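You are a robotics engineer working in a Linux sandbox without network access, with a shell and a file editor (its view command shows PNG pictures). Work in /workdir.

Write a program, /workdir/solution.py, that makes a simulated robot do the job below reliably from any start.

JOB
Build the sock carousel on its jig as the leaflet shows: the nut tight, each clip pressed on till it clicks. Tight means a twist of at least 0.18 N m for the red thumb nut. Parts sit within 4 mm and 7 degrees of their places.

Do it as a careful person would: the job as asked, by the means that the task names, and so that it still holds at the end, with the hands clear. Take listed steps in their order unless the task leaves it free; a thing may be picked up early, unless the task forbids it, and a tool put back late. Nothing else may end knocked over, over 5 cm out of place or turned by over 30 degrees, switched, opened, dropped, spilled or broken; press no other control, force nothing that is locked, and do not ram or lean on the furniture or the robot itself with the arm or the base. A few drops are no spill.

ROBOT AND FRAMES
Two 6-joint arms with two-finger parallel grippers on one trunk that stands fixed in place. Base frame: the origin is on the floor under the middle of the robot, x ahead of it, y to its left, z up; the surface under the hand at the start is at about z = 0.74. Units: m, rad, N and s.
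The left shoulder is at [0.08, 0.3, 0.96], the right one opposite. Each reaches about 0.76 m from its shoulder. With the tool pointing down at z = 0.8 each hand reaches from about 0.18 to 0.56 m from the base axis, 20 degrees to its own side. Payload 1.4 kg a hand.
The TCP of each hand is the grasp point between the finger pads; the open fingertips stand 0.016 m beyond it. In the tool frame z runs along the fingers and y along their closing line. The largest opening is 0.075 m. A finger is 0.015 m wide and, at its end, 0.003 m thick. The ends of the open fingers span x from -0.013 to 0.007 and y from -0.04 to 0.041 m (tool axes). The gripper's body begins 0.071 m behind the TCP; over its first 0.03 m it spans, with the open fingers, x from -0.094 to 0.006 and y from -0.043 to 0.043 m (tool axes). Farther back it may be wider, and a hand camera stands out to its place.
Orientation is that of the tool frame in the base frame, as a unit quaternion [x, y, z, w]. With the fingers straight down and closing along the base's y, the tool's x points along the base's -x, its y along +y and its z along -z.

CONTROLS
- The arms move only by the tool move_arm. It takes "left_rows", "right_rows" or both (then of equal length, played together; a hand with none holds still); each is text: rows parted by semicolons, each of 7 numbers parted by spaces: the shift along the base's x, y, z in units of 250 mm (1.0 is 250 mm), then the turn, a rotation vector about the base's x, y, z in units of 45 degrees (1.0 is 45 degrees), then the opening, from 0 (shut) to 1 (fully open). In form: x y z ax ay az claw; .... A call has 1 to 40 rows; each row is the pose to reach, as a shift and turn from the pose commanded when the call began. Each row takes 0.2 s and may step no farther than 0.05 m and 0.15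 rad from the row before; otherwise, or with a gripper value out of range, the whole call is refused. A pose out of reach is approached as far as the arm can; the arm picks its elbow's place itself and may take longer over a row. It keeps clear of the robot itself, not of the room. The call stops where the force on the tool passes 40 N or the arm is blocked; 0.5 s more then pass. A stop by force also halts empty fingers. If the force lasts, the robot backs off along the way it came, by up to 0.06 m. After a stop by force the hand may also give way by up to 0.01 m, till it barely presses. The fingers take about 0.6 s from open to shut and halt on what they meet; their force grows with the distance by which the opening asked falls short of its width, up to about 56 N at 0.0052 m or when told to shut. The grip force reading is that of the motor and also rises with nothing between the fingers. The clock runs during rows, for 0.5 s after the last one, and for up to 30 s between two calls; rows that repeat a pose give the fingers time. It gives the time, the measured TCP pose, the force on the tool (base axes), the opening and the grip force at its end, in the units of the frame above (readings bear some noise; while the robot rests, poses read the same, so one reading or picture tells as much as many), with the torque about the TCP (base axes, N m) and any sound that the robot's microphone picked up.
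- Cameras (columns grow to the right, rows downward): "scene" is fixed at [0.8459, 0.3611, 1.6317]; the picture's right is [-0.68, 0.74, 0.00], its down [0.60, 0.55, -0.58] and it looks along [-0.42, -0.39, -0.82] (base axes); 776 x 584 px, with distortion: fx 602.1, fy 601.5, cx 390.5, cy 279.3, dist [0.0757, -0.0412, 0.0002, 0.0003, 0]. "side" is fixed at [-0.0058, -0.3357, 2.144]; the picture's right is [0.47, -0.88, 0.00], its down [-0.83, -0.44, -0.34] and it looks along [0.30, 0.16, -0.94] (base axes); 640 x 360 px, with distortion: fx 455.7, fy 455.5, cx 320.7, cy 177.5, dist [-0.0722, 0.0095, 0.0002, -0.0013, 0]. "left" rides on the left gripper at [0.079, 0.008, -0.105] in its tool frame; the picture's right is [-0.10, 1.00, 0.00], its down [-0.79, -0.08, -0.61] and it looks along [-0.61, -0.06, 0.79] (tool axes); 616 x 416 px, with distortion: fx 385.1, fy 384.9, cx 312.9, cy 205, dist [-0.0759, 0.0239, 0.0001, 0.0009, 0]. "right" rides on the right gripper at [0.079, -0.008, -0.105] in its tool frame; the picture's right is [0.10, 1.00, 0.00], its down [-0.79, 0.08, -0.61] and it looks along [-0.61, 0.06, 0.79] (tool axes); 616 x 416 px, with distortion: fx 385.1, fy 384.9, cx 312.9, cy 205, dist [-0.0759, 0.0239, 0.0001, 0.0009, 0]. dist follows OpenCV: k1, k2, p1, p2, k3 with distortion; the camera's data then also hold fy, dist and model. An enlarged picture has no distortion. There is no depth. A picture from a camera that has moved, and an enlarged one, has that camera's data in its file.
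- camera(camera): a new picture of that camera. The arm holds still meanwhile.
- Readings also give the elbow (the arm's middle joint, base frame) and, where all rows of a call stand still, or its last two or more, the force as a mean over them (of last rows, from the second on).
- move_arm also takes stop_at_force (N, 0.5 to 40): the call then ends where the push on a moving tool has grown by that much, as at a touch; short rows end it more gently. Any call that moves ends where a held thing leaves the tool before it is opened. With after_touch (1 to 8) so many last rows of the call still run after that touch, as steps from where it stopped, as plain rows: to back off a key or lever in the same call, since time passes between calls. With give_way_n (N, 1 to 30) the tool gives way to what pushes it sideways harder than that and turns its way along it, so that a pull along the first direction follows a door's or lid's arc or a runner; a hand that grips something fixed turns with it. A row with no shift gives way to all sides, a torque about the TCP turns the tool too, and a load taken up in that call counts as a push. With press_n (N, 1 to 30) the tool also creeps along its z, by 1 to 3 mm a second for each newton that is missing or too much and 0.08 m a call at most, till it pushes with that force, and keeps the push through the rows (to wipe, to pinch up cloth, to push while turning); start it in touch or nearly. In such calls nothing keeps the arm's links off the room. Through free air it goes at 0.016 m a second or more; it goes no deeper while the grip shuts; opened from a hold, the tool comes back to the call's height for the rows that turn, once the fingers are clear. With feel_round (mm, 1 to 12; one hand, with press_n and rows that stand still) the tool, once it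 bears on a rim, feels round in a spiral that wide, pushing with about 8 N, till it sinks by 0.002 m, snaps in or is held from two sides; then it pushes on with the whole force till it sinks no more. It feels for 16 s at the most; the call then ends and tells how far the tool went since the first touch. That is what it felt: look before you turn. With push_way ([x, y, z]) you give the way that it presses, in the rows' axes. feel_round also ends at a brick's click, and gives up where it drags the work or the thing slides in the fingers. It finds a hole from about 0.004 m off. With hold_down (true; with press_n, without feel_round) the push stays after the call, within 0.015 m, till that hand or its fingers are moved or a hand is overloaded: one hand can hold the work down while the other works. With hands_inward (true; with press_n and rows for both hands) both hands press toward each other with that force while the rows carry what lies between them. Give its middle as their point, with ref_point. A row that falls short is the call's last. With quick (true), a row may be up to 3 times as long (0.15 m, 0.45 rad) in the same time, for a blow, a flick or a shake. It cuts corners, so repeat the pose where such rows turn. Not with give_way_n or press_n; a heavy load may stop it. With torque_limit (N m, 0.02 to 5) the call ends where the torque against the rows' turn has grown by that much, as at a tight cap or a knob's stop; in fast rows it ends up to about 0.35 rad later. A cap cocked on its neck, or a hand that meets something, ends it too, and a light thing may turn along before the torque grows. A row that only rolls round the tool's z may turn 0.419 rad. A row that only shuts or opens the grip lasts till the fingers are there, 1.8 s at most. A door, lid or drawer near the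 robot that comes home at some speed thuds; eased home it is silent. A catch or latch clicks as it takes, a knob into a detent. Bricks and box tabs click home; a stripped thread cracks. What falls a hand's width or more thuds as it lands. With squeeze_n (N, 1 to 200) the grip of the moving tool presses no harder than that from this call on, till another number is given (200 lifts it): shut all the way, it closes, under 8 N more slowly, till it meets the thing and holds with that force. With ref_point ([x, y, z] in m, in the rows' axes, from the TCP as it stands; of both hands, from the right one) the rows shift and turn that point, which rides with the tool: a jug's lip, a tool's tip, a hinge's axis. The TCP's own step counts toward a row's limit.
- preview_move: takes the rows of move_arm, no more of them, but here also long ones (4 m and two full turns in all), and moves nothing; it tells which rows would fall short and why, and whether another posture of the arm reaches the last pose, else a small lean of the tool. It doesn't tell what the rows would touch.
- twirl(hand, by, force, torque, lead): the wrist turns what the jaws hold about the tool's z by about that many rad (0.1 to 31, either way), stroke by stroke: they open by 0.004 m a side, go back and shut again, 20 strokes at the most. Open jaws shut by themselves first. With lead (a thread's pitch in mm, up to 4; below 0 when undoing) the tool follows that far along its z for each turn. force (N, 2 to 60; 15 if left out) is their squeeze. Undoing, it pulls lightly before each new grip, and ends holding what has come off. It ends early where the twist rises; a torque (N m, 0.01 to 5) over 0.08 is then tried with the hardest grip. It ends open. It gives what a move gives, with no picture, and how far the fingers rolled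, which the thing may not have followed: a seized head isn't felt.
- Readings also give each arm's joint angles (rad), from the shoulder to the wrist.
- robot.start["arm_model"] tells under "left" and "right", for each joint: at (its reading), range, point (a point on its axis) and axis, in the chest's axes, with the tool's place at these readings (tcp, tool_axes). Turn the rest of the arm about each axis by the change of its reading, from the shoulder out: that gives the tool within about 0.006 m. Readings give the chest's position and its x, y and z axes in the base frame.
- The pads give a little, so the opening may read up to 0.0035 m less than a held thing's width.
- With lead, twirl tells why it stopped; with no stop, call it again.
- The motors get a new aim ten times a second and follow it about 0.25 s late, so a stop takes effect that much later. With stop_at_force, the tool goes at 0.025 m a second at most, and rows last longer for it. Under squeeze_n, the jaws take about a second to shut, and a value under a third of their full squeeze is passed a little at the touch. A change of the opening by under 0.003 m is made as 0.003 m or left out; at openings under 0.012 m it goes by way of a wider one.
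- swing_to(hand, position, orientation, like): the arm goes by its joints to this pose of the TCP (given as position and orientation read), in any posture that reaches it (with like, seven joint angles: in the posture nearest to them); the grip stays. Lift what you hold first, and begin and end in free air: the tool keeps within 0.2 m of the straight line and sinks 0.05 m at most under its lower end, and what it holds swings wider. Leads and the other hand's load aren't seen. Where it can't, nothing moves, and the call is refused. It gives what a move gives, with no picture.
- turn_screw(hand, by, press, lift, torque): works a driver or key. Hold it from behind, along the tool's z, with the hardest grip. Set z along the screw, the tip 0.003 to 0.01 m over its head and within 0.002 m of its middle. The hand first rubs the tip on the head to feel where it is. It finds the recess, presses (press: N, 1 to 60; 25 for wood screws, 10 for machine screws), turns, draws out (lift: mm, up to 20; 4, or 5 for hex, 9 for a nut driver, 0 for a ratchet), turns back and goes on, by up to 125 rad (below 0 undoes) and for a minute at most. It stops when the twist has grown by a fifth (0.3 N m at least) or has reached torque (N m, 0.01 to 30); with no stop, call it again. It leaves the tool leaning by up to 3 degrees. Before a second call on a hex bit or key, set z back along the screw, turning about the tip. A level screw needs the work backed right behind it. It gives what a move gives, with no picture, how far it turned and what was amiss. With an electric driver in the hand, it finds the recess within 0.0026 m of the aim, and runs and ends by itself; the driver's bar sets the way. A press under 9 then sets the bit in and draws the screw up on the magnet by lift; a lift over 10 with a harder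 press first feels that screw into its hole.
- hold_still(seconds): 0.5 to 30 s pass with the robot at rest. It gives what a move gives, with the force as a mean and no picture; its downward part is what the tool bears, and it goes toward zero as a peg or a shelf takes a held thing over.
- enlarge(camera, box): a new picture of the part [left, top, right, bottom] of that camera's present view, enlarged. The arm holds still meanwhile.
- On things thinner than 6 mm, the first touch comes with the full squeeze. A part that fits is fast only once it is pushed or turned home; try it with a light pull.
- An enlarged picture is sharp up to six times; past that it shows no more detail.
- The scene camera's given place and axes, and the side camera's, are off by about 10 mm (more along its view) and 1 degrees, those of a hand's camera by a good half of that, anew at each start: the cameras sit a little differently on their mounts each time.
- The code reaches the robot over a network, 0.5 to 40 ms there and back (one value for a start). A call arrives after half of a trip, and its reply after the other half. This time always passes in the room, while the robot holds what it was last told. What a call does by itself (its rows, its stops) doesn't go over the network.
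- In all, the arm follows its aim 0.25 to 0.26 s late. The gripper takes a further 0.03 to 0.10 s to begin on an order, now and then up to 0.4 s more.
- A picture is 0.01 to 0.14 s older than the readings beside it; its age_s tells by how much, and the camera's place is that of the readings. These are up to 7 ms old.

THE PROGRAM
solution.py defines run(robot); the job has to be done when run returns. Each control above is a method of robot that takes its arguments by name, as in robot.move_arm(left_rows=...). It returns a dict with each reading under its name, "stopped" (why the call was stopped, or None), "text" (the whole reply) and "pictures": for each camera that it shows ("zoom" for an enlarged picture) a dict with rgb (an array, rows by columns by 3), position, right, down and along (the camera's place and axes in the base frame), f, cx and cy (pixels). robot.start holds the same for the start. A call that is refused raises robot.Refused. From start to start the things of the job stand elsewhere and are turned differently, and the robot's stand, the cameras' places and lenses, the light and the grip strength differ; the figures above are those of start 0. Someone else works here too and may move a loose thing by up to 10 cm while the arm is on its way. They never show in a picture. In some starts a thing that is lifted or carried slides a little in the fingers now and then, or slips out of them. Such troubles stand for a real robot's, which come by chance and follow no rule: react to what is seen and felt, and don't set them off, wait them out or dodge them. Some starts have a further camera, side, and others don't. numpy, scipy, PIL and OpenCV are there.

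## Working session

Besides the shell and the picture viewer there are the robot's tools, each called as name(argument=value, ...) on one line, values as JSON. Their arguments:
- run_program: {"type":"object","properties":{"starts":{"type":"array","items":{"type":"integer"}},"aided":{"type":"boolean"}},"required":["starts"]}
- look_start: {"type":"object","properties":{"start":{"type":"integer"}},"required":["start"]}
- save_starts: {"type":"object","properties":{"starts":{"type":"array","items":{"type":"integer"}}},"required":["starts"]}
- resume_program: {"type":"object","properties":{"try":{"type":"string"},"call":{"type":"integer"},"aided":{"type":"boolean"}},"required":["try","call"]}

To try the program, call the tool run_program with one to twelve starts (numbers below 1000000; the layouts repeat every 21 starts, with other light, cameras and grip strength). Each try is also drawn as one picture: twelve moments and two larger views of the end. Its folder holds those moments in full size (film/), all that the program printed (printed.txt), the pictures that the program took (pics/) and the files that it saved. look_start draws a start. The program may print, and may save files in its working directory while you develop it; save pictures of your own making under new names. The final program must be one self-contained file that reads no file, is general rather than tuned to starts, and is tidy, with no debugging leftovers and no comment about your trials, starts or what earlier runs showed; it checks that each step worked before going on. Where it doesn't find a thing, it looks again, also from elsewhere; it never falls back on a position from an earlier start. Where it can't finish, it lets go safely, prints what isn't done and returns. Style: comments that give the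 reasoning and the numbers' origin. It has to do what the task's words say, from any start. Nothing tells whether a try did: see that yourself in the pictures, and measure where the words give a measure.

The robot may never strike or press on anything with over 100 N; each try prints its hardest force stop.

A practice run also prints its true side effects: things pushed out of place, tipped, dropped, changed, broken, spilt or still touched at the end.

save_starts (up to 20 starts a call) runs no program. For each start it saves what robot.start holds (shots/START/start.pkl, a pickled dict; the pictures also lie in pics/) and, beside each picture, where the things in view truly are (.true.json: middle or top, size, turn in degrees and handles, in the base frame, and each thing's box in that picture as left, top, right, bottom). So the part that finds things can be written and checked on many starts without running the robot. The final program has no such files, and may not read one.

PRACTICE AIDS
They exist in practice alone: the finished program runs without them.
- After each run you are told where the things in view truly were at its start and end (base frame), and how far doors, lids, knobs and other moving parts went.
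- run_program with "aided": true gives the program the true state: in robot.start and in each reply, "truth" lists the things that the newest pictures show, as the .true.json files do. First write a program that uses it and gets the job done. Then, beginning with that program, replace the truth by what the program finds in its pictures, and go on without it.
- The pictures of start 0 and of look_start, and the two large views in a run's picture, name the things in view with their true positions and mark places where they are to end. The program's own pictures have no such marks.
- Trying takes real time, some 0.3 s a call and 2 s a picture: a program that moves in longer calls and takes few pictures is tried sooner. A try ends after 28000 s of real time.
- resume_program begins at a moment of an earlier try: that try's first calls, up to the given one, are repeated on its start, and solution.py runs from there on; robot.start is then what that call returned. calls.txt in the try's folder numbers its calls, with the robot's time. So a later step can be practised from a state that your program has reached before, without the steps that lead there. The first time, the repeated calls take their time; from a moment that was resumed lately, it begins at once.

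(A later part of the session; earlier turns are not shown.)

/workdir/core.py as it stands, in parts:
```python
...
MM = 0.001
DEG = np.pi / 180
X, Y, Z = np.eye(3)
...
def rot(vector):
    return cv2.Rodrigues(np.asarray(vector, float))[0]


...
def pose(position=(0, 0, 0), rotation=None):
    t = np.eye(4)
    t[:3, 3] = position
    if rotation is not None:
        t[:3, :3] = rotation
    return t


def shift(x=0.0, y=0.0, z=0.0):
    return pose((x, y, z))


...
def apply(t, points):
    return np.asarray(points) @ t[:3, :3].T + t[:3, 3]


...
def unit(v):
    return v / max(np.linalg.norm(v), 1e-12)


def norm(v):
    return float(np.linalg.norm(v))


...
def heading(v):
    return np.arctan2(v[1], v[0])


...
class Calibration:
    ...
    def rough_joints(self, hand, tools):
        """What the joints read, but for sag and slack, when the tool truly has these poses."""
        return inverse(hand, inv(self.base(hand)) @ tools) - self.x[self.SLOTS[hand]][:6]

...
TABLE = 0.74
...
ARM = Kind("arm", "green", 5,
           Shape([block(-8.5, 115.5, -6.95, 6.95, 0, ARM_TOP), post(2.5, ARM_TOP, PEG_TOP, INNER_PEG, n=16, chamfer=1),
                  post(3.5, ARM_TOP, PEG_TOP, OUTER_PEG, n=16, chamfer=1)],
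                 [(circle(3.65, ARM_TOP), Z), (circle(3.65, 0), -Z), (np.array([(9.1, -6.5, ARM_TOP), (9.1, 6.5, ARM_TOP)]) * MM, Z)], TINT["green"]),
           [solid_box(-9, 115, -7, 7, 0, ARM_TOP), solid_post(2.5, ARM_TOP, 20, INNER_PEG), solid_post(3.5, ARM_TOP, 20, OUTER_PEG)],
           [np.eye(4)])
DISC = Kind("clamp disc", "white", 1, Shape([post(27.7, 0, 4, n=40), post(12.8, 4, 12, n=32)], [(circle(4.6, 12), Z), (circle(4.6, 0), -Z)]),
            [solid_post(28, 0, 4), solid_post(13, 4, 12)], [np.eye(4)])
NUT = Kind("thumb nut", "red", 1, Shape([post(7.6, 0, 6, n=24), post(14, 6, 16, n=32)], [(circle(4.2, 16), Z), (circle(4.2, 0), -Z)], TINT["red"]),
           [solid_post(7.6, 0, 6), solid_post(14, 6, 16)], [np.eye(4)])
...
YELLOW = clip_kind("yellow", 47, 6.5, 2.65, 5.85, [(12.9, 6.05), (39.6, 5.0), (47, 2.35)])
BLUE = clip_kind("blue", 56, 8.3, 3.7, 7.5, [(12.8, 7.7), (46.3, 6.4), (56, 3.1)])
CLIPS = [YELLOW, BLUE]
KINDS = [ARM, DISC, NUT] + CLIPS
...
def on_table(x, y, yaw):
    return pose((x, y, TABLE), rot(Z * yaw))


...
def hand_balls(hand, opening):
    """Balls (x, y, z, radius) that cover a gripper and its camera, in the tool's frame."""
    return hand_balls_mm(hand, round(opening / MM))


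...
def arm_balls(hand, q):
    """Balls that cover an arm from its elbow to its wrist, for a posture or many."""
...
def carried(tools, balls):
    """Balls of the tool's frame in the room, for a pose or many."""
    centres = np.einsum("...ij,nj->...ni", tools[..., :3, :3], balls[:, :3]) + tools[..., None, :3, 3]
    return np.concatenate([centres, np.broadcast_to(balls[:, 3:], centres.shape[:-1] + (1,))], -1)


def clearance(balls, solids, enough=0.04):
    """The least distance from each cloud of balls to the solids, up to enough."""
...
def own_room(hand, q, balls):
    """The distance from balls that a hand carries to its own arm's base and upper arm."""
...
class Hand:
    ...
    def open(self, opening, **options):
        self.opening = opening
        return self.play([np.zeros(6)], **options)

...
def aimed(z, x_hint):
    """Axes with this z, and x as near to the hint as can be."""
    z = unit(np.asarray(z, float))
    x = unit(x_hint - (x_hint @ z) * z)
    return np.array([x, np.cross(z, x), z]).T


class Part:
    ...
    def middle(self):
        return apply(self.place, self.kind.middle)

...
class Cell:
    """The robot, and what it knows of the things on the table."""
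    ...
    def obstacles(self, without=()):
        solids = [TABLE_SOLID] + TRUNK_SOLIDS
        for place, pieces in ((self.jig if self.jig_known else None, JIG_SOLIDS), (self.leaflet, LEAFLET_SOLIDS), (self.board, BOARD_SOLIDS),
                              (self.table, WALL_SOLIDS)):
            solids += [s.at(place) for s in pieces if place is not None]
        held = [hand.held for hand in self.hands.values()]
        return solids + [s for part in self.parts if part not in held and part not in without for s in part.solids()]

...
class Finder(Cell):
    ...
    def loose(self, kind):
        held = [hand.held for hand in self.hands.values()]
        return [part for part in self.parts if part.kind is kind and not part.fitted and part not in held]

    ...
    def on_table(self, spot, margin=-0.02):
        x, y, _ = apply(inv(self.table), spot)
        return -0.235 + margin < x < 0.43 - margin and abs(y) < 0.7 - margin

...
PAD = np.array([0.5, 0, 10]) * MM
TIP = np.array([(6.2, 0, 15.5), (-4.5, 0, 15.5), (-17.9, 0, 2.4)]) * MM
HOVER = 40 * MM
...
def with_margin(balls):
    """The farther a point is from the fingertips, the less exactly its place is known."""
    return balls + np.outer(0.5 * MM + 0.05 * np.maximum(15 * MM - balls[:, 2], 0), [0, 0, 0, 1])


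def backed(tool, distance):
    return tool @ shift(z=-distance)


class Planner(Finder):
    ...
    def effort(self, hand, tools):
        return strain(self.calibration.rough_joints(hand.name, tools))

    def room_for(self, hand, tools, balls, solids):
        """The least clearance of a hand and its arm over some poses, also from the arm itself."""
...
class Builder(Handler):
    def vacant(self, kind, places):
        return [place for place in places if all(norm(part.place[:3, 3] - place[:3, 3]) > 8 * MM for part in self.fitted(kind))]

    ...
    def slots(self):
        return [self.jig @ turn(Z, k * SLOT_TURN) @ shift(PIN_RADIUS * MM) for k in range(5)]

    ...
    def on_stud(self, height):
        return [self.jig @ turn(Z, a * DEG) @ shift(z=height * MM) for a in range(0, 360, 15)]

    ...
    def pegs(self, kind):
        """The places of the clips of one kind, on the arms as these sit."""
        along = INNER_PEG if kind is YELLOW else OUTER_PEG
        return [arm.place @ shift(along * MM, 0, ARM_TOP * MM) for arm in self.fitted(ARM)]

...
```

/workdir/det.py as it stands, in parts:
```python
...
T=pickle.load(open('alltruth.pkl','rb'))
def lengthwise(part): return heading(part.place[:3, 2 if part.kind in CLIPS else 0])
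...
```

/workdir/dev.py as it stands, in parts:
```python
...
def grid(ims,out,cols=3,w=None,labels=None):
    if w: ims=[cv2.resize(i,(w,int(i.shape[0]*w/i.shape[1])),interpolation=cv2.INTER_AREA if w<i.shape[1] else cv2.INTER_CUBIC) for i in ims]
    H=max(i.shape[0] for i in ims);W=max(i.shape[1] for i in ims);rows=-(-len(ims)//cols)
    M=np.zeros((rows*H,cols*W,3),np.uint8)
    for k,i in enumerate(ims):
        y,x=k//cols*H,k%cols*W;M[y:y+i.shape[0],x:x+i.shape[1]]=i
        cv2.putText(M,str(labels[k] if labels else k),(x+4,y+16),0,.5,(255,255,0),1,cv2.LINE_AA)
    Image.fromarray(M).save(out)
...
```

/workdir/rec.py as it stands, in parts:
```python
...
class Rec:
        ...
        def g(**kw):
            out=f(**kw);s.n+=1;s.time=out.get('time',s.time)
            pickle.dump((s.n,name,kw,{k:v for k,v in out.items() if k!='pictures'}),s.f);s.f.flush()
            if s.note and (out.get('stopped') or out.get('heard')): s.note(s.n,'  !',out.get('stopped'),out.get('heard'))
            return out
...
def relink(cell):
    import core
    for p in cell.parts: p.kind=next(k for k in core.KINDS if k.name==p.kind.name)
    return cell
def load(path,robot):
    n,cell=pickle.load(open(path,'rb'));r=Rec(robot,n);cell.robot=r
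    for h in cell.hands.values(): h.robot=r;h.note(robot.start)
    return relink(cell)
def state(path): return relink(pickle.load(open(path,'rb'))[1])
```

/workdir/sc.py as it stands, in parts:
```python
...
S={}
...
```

```bash
cd /workdir; cat > mk.py <<'E'
# true scenes: surveyed fixtures + true parts
from sc import *
KK={'car':ARM,'cla':DISC,'red':NUT,'yel':YELLOW,'blu':BLUE}
L=pickle.load(open('layout.pkl','rb'));out={}
for s in range(20):
    c=rec.state(S[s if s in S else 9]);old=c.parts;c.parts=[];c.calibration.sightings=[]
    if s not in S:
        jig,leaf,board=L[s];j=np.round((jig-[.015,0,0])/.05)*.05+[.015,0,0];d=pose((j-c.jig[:3,3])*[1,1,0]);print(s,j)
        c.calibration.jig_guess=d@c.calibration.jig_guess;c.table=d@c.table;c.leaflet=pose((j-jig)*[1,1,0])@leaf;old=[]
    c.board=c.table@shift(-.0205,-.289)
    for t in T[s]:
        k=KK[t['name'][:3]];x,y,z=t['centre']
        if k in CLIPS:
            R=rot(Z*t['yaw']*DEG)@rot(Y*t['tilt']*DEG)@(rot(Z*np.pi/2) if t['tilt']==91 else np.eye(3))
            p=pose((x,y,z),R)@pose(-k.middle);low=apply(p,k.shape.corners)[:,2].min()
            if t['tilt'] in(91,93): p[2,3]+=(TABLE if low<TABLE+.006 else TABLE+.012)-low
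        else: p=on_table(x,y,t['yaw']*DEG)@k.rests[0]
        c.parts.append(Part(k,p))
    c.parts+=[p for p in old if p.kind is BLUE and all(norm(p.middle-q.middle)>.015 for q in c.parts)][:1]
    for h in c.hands.values(): h.q=Cell.PARKED.copy()
    out[s]=c
pickle.dump(out,open('scenes.pkl','wb'))
print(sorted((t['tilt']) for s in T for t in T[s] if t['name'][:3] in('yel','blu')))
E
python mk.py
cat > feas.py <<'E'
from dev import *
import rec,sys,time
Cell.trace=lambda *a:None
SC=pickle.load(open('scenes.pkl','rb'))
def fam(kind,place,name,psis,thetas):
    floor=apply(place,kind.shape.corners)[:,2].min();L=unit(place[:3,:3]@kind.length*[1,1,0]) if not kind.round else X;A=np.cross(Z,L)
    if kind.round: grips=[(apply(place,Z*(8.5 if kind is DISC else 11)*MM),rot(Z*a)@X,(25.5 if kind is DISC else 28)*MM,floor+4*MM) for a in np.arange(0,180,10)*DEG] if name=='A' else []
    elif name=='A': grips=[(apply(place,p),A,w,floor) for p,w in ([(np.array([x,0,5.5])*MM,.014) for x in (-1,12,22,37,66,80,92,110)] if kind is ARM else [(sh*kind.high[2]*Z,2*kind.high[0]) for sh in (.15,.3,.45,.6,.75)])]
    elif kind is ARM: grips=[(apply(place,np.array([x,0,16])*MM),rot(Z*a)@A,w,floor+.0112) for x,w in((51.4,.005),(102.6,.007)) for a in np.arange(0,180,10)*DEG]
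    else: grips=[(apply(place,kind.middle),L,kind.high[2],floor)]
    out=[]
    for p,axis,w,fl in grips:
      for psi in psis:
       for th in thetas:
        for way in(1,-1):
          line=way*rot(Z*psi*DEG)@axis;line=line*np.cos(th*DEG)+Z*np.sin(th*DEG);up=aimed(-Z+(Z@line)*line,np.cross(line,-Z))
          for lean in np.arange(-66,67,6)*DEG:
            ax=rot(line*lean)@up;t=pose(p-ax@PAD,ax);ww=(w+.014*abs(np.sin(psi*DEG)))/np.cos(psi*DEG)
            t[2,3]+=max(fl+1.5*MM+abs(line[2])*(ww/2+.007)-apply(t,TIP)[:,2].min(),0);out.append((t,ww,lean/DEG,psi,th))
    return out
def best(c,part,G,solids):
    if not G: return None
    tools=np.array([g[0] for g in G]);r=[]
    for h in c.hands.values():
        e=c.effort(h,tools)+c.effort(h,backed(tools,HOVER));ok=np.flatnonzero(np.isfinite(e))
        for i in ok[np.argsort(e[ok])]:
            if c.room_for(h,[backed(tools[i],d*HOVER) for d in(0,.3,1)],with_margin(hand_balls(h.name,G[i][1]+.008)),solids)>0: r.append((round(e[i],1),h.name[0],round(G[i][2]),*G[i][3:]));break
    return min(r) if r else None
for s in map(int,sys.argv[1:]):
    c=rec.relink(SC[s])
    for kind in KINDS:
        for part in c.loose(kind):
            fixed=c.obstacles(c.loose(ARM)+c.loose(DISC)+c.loose(NUT)+c.loose(YELLOW)+c.loose(BLUE))
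            b=best(c,part,fam(kind,part.place,'A',[0],[0]),fixed)
            if b and b[0]<1.5: 
                if not best(c,part,fam(kind,part.place,'A',[0],[0]),c.obstacles([part])): print(s,kind.name[:3],part.middle.round(3),'neighbour')
                continue
            o=[('0',b)]+[(n,best(c,part,fam(kind,part.place,f,ps,th),fixed)) for n,f,ps,th in(('psi30','A',[-30,-15,15,30],[0]),('th15','A',[0],[-15,15]),('B','B',[0],[0]))]
            if not any(x[1] for x in o): o+=[(n,best(c,part,fam(kind,part.place,f,ps,th),fixed)) for n,f,ps,th in(('psi45','A',[-45,45],[0]),('both','A',[-40,-30,-15,15,30,40],[-15,15]),('Bth','B',[0],[-15,15]))]
            print(s,kind.name[:3],part.middle.round(3),'r%.0f'%(norm((part.middle-c.jig[:3,3])[:2])*1e3),*[f"{n}:{'-' if b is None else ','.join(map(str,b))}" for n,b in o],flush=True)
        for p in c.loose(kind):
            p.place=c.vacant(ARM,c.slots())[0] if kind is ARM else c.vacant(kind,c.pegs(kind))[0] if kind in CLIPS else c.on_stud(12 if kind is DISC else 24)[0];p.fitted=True
E
export OMP_NUM_THREADS=1; (python feas.py 0 1 2 3 4 5 6 7 8 9 > v/s0.txt 2>&1 & python feas.py 10 11 12 13 14 15 16 17 18 19 > v/s1.txt 2>&1; wait); cat v/s0.txt v/s1.txt
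```

```text
17 [0.465 0.    0.8  ]
19 [0.415 0.05  0.8  ]
[73, 91, 91, 91, 91, 91, 91, 91, 91, 91, 91, 91, 91, 91, 93, 93, 93, 93, 93, 93, 93, 93, 93, 93, 93, 93, 93, 93, 93, 93, 93, 93, 93, 93, 93, 93, 93, 93, 93, 93, 93, 93, 93, 93, 93, 93, 93, 93, 93, 93, 93, 93, 93, 93, 93, 93, 93, 93, 93, 93, 93, 93, 93, 93, 93, 93, 93, 93, 93, 93, 93, 93, 93, 93, 93, 93, 93, 93, 93, 93, 93, 93, 93, 93, 93, 93, 93, 93, 93, 93, 93, 93, 93, 93, 93, 93, 93, 93, 93, 93, 93, 93, 93, 93, 93, 93, 93, 93, 93, 93, 93, 93, 93, 93, 93, 93, 93, 93, 93, 93, 93, 93, 93, 93, 93, 93, 93, 93, 93, 93, 93, 93, 93, 93, 93, 93, 93, 93, 93, 93, 93, 93, 93, 93, 93, 93, 93, 93, 93, 93, 93, 93, 93, 93, 93, 93, 93, 93, 93, 93, 93, 93, 93, 93, 93, 93, 93, 93, 93, 93, 93, 93, 93, 93, 93, 110, 110, 112, 113, 113]
0 arm [0.607 0.035 0.75 ] r195 0:- psi30:0.0,l,-42,30,0 th15:0.0,l,-48,0,15 B:0.0,l,-48,0,0
0 blu [ 0.611 -0.252  0.747] r210 0:- psi30:- th15:0.0,r,-12,0,15 B:0.0,r,-36,0,0
1 arm [0.299 0.226 0.75 ] r145 0:- psi30:0.0,l,24,-15,0 th15:0.0,l,30,0,15 B:0.0,l,0,0,0
1 yel [0.648 0.155 0.758] r301 0:- psi30:0.0,l,-48,30,0 th15:0.1,l,-36,0,15 B:0.0,l,-48,0,0
1 yel [0.673 0.003 0.746] r424 0:- psi30:0.1,r,-48,-30,0 th15:0.1,r,-48,0,-15 B:-
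1 yel [ 0.649 -0.022  0.746] r429 0:- psi30:0.2,r,-48,-30,0 th15:- B:0.8,r,-42,0,0
1 blu [0.754 0.178 0.747] r383 0:- psi30:- th15:- B:- psi45:- both:- Bth:-
1 blu [0.631 0.372 0.747] r233 0:- psi30:0.0,l,-48,15,0 th15:0.1,l,-12,0,-15 B:0.0,l,-48,0,0
1 blu [0.626 0.208 0.759] r254 0:- psi30:0.5,l,30,30,0 th15:- B:1.9,l,12,0,0
2 yel [ 0.178 -0.096  0.746] r237 0:- psi30:- th15:- B:- psi45:- both:0.0,r,30,30,-15 Bth:-
2 yel [ 0.504 -0.066  0.746] r181 0:- psi30:0.0,r,-12,15,0 th15:0.0,r,-18,0,15 B:0.0,r,24,0,0
2 blu [ 0.178 -0.334  0.747] r427 0:- psi30:- th15:0.0,r,18,0,15 B:-
3 arm [0.63  0.099 0.75 ] r172 0:- psi30:- th15:- B:0.0,l,-48,0,0
3 yel [ 0.604 -0.195  0.746] r283 0:- psi30:- th15:- B:0.0,r,-42,0,0
3 blu [ 0.62  -0.07   0.747] r197 0:- psi30:0.0,r,-42,15,0 th15:- B:-
3 blu [ 0.561 -0.075  0.748] r159 0:- psi30:0.0,r,-42,15,0 th15:0.0,r,-42,0,15 B:-
4 arm [0.607 0.346 0.75 ] r149 0:- psi30:0.4,l,36,30,0 th15:0.0,l,0,0,-15 B:-
4 blu [0.291 0.287 0.747] r175 0:- psi30:0.3,l,-18,-30,0 th15:- B:0.0,r,-48,0,0
5 yel [ 0.36  -0.081  0.746] r142 0:- psi30:0.0,r,24,-30,0 th15:- B:0.0,r,-42,0,0
5 yel [ 0.572 -0.023  0.746] r175 0:- psi30:0.0,r,-42,-30,0 th15:0.0,r,-48,0,-15 B:-
6 blu [ 0.609 -0.057  0.747] r156 0:- psi30:- th15:- B:- psi45:- both:- Bth:-
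6 blu [ 0.307 -0.103  0.747] r189 0:- psi30:0.0,l,-12,30,0 th15:0.0,r,-12,0,15 B:0.0,l,-6,0,0
8 yel [ 0.284 -0.078  0.746] r152 0:- psi30:0.0,r,30,30,0 th15:0.0,l,-48,0,15 B:0.0,r,0,0,0
9 yel [0.229 0.018 0.746] r188 0:- psi30:0.0,l,12,30,0 th15:0.1,l,30,0,-15 B:-
10 blu [ 0.606 -0.056  0.747] r200 0:- psi30:- th15:- B:- psi45:0.1,r,-48,-45,0 both:0.0,r,-42,-40,-15 Bth:0.0,r,-42,0,15
10 blu [ 0.557 -0.119  0.747] r186 0:- psi30:0.2,r,-12,-15,0 th15:0.0,r,0,0,15 B:0.0,r,-42,0,0
11 arm [0.631 0.191 0.75 ] r189 0:- psi30:0.0,l,-48,-30,0 th15:0.1,l,-12,0,-15 B:0.0,l,-42,0,0
11 blu [ 0.304 -0.269  0.747] r402 0:- psi30:0.0,r,-6,30,0 th15:0.0,r,12,0,15 B:0.0,l,-36,0,0
12 blu [ 0.235 -0.106  0.747] r188 0:- psi30:0.0,l,-12,30,0 th15:0.1,l,-12,0,-15 B:-
13 blu [ 0.192 -0.241  0.747] r224 0:- psi30:- th15:0.0,r,24,0,-15 B:-
14 arm [0.66  0.312 0.75 ] r367 0:- psi30:0.0,l,-48,30,0 th15:0.5,l,-24,0,15 B:0.0,l,-42,0,0
14 cla [0.627 0.054 0.746] r171 0:- psi30:- th15:0.3,l,30,0,-15 B:-
14 yel [ 0.628 -0.129  0.746] r209 0:- psi30:0.4,r,-48,-30,0 th15:0.2,r,-12,0,15 B:0.0,r,-42,0,0
14 blu [ 0.66  -0.06   0.747] r205 0:- psi30:- th15:- B:- psi45:0.0,r,-48,-45,0 both:0.0,r,-48,-30,-15 Bth:-
15 yel [ 0.562 -0.037  0.746] r168 0:- psi30:- th15:0.0,r,-12,0,15 B:-
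15 blu [0.649 0.022 0.747] r200 0:- psi30:- th15:- B:- psi45:0.3,r,-48,-45,0 both:0.1,r,-48,-30,-15 Bth:-
15 blu [ 0.558 -0.127  0.747] r245 0:- psi30:- th15:- B:- psi45:- both:- Bth:-
16 yel [ 0.275 -0.311  0.746] r214 0:- psi30:0.2,r,-6,30,0 th15:0.0,r,-6,0,15 B:0.0,l,-48,0,0
16 yel [ 0.304 -0.244  0.746] r146 0:- psi30:0.0,r,30,-15,0 th15:0.0,r,24,0,15 B:-
16 yel [ 0.602 -0.204  0.746] r195 0:- psi30:0.4,r,-12,30,0 th15:0.0,r,-12,0,15 B:0.0,r,-48,0,0
18 yel [ 0.199 -0.31   0.746] r268 0:- psi30:- th15:0.0,r,18,0,15 B:-
18 yel [ 0.175 -0.397  0.746] r353 0:- psi30:- th15:- B:- psi45:- both:- Bth:-
18 blu [ 0.18  -0.132  0.747] r188 0:- psi30:- th15:- B:- psi45:- both:- Bth:-
18 blu [ 0.441 -0.45   0.759] neighbour
18 blu [ 0.449 -0.457  0.748] r367 0:- psi30:- th15:- B:- psi45:- both:0.0,r,24,40,-15 Bth:-
19 yel [0.607 0.019 0.746] r194 0:- psi30:- th15:- B:- psi45:0.0,r,-48,45,0 both:0.0,r,-48,30,15 Bth:0.5,r,-48,0,-15
```

```bash
cd /workdir; cat > hard.py <<'E'
from feas import *
E
sed -i 's/^for s in map(int,sys.argv\[1:\]):/for s in (map(int,sys.argv[1:]) if __name__=="__main__" else []):/' feas.py
cat >> hard.py <<'E'
HARD=[(1,.754,.178),(6,.609,-.057),(15,.558,-.127),(18,.175,-.397),(18,.18,-.132),(2,.178,-.096),(14,.66,-.06),(15,.649,.022),(10,.606,-.056)]
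rng=np.random.default_rng(0)
def rooms(c,h,tools,balls,solids):
    q=c.calibration.rough_joints(h.name,tools);b=carried(tools,balls)
    return np.minimum(np.minimum(clearance(b,solids),clearance(arm_balls(h.name,q),solids)-.012),own_room(h.name,q,b))
for s,x,y in HARD:
    c=rec.relink(SC[s]);part=min(c.parts,key=lambda p:norm(p.middle[:2]-[x,y]));solids=c.obstacles(c.parts)
    print(s,part.kind.name,part.middle.round(3),'yaw',round(lengthwise(part)/DEG) if 0 else round(heading(part.place[:3,2])/DEG),'jig',(part.middle-c.jig[:3,3])[:2].round(3),'leaf',apply(inv(c.leaflet),part.middle)[:2].round(3),'board',apply(inv(c.board),part.middle)[:2].round(3))
    for name,f,ps,ths in(('A','A',range(-60,61,10),range(-30,31,5)),('B','B',[-8,0,8],range(-15,16,5))):
        G=fam(part.kind,part.place,f,ps,ths);tools=np.array([g[0] for g in G]);res=[]
        for h in c.hands.values():
            ok=np.flatnonzero(np.isfinite(c.effort(h,tools)+c.effort(h,backed(tools,.03))))
            for w in set(round(G[i][1],4) for i in ok):
                I=[i for i in ok if round(G[i][1],4)==w];b=with_margin(hand_balls(h.name,w+.008))
                r=np.minimum(rooms(c,h,tools[I],b,solids),rooms(c,h,backed(tools[I],.03),b,solids))
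                res+=[(abs(G[i][4]),abs(G[i][3]),h.name[0],round(G[i][2])) for i,rr in zip(I,r) if rr>0]
        print('   ',name,len(res),[min(r for r in res if r[0]==t) for t in sorted(set(r[0] for r in res))])
    R=Rotation.random(30000,random_state=0).as_matrix();R=R[R[:,2,2]<-.3];L=unit(part.place[:3,2]*[1,1,0]);A=np.cross(Z,L);o=[]
    for d,ext in((L,part.kind.high[2]/2),(-L,part.kind.high[2]/2),(A,.007),(-A,.007)):
        tools=np.array([pose((0,0,0),r) for r in R]);tools[:,:3,3]=(part.middle-d*(ext+.011))*[1,1,0]+Z*(TABLE+.003)-R@np.array([1,0,15.5])*MM
        tools[:,2,3]+=np.abs(R[:,2,0])*.005+np.abs(R[:,2,1])*.003;n=0
        for h in c.hands.values():
            ok=np.isfinite(c.effort(h,tools))
            if ok.any(): n+=(rooms(c,h,tools[ok],with_margin(hand_balls(h.name,0)),solids)>0).sum()
        o.append((round(heading(d)/DEG),int(n)))
    print('    push',o,flush=True)
E
time python hard.py
```

```text
1 blue clip [0.754 0.178 0.747] yaw -78 jig [ 0.352 -0.15 ] leaf [-0.046 -0.452] board [ 0.163 -0.067]
    A 43 [(20, 30, 'l', -48), (25, 20, 'l', -48), (30, 10, 'l', -48)]
    B 0 []
    push [(-78, 208), (102, 48), (12, 0), (-168, 56)]
6 blue clip [ 0.609 -0.057  0.747] yaw 164 jig [ 0.144 -0.058] leaf [-0.108  0.003] board [0.164 0.23 ]
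    A 152 [(15, 60, 'r', 24), (20, 10, 'r', -12), (25, 10, 'r', -6), (30, 0, 'r', -6)]
    B 0 []
    push [(164, 113), (-16, 0), (-106, 30), (74, 129)]
15 blue clip [ 0.558 -0.127  0.747] yaw 146 jig [ 0.093 -0.226] leaf [-0.189 -0.095] board [0.114 0.063]
    A 0 []
    B 0 []
    push [(146, 0), (-34, 971), (-124, 711), (56, 0)]
18 yellow clip [ 0.175 -0.397  0.746] yaw 97 jig [-0.19  -0.297] leaf [-0.525 -0.227] board [-0.168 -0.009]
    A 207 [(20, 10, 'r', 30), (25, 0, 'r', 0), (30, 0, 'r', -24)]
    B 0 []
    push [(97, 654), (-83, 281), (-173, 0), (7, 300)]
18 blue clip [ 0.18  -0.132  0.747] yaw 160 jig [-0.185 -0.032] leaf [-0.469  0.032] board [-0.164  0.256]
    A 0 []
    B 0 []
    push [(160, 3), (-20, 0), (-110, 0), (70, 0)]
2 yellow clip [ 0.178 -0.096  0.746] yaw 103 jig [-0.186 -0.146] leaf [-0.445  0.063] board [-0.164  0.141]
    A 546 [(10, 20, 'r', 30), (15, 10, 'r', 18), (20, 0, 'r', -42), (25, 0, 'l', -12), (30, 0, 'l', -24)]
    B 0 []
    push [(103, 229), (-77, 45), (-167, 196), (13, 35)]
14 blue clip [ 0.66  -0.06   0.747] yaw -77 jig [ 0.196 -0.061] leaf [-0.041 -0.028] board [0.217 0.228]
    A 446 [(0, 40, 'r', -48), (5, 30, 'r', -48), (10, 20, 'r', -48), (15, 20, 'r', -48), (20, 10, 'r', -48), (25, 0, 'r', -48), (30, 0, 'r', -48)]
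    B 0 []
    push [(-77, 17), (103, 186), (13, 96), (-167, 65)]
15 blue clip [0.649 0.022 0.747] yaw 93 jig [ 0.184 -0.078] leaf [-0.077  0.037] board [0.205 0.212]
    A 119 [(0, 40, 'r', -48), (5, 40, 'r', -48), (10, 20, 'r', -48), (15, 20, 'r', -48), (20, 10, 'r', -48), (25, 0, 'r', -48), (30, 0, 'r', -48)]
    B 0 []
    push [(93, 139), (-87, 6), (-177, 22), (3, 47)]
10 blue clip [ 0.606 -0.056  0.747] yaw -52 jig [ 0.192 -0.057] leaf [-0.115 -0.055] board [0.212 0.231]
    A 816 [(0, 40, 'r', -48), (5, 40, 'r', -48), (10, 30, 'r', -48), (15, 0, 'r', -12), (20, 0, 'r', -6), (25, 0, 'r', -6), (30, 0, 'r', -6)]
    B 18 [(5, 0, 'r', -30), (10, 0, 'r', -36), (15, 0, 'r', -42)]
    push [(-52, 64), (128, 350), (38, 231), (-142, 176)]
real	2m8.760s
user	1m58.920s
sys	0m9.488s
```

```bash
cd /workdir; ls shots/18 shots/18/pics; python - <<'E'
from dev import *
import glob
ims=[]
for f in sorted(glob.glob('shots/18/pics/*.png')):
    ims.append(np.array(Image.open(f).convert('RGB')))
grid(ims,'v/a.png',2,776)
E
```

```text
shots/18:
pics
start.pkl

shots/18/pics:
000_left.json
000_left.png
000_left.true.json
000_right.json
000_right.png
000_right.true.json
000_scene.json
000_scene.png
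000_scene.true.json
000_side.json
000_side.png
000_side.true.json
```

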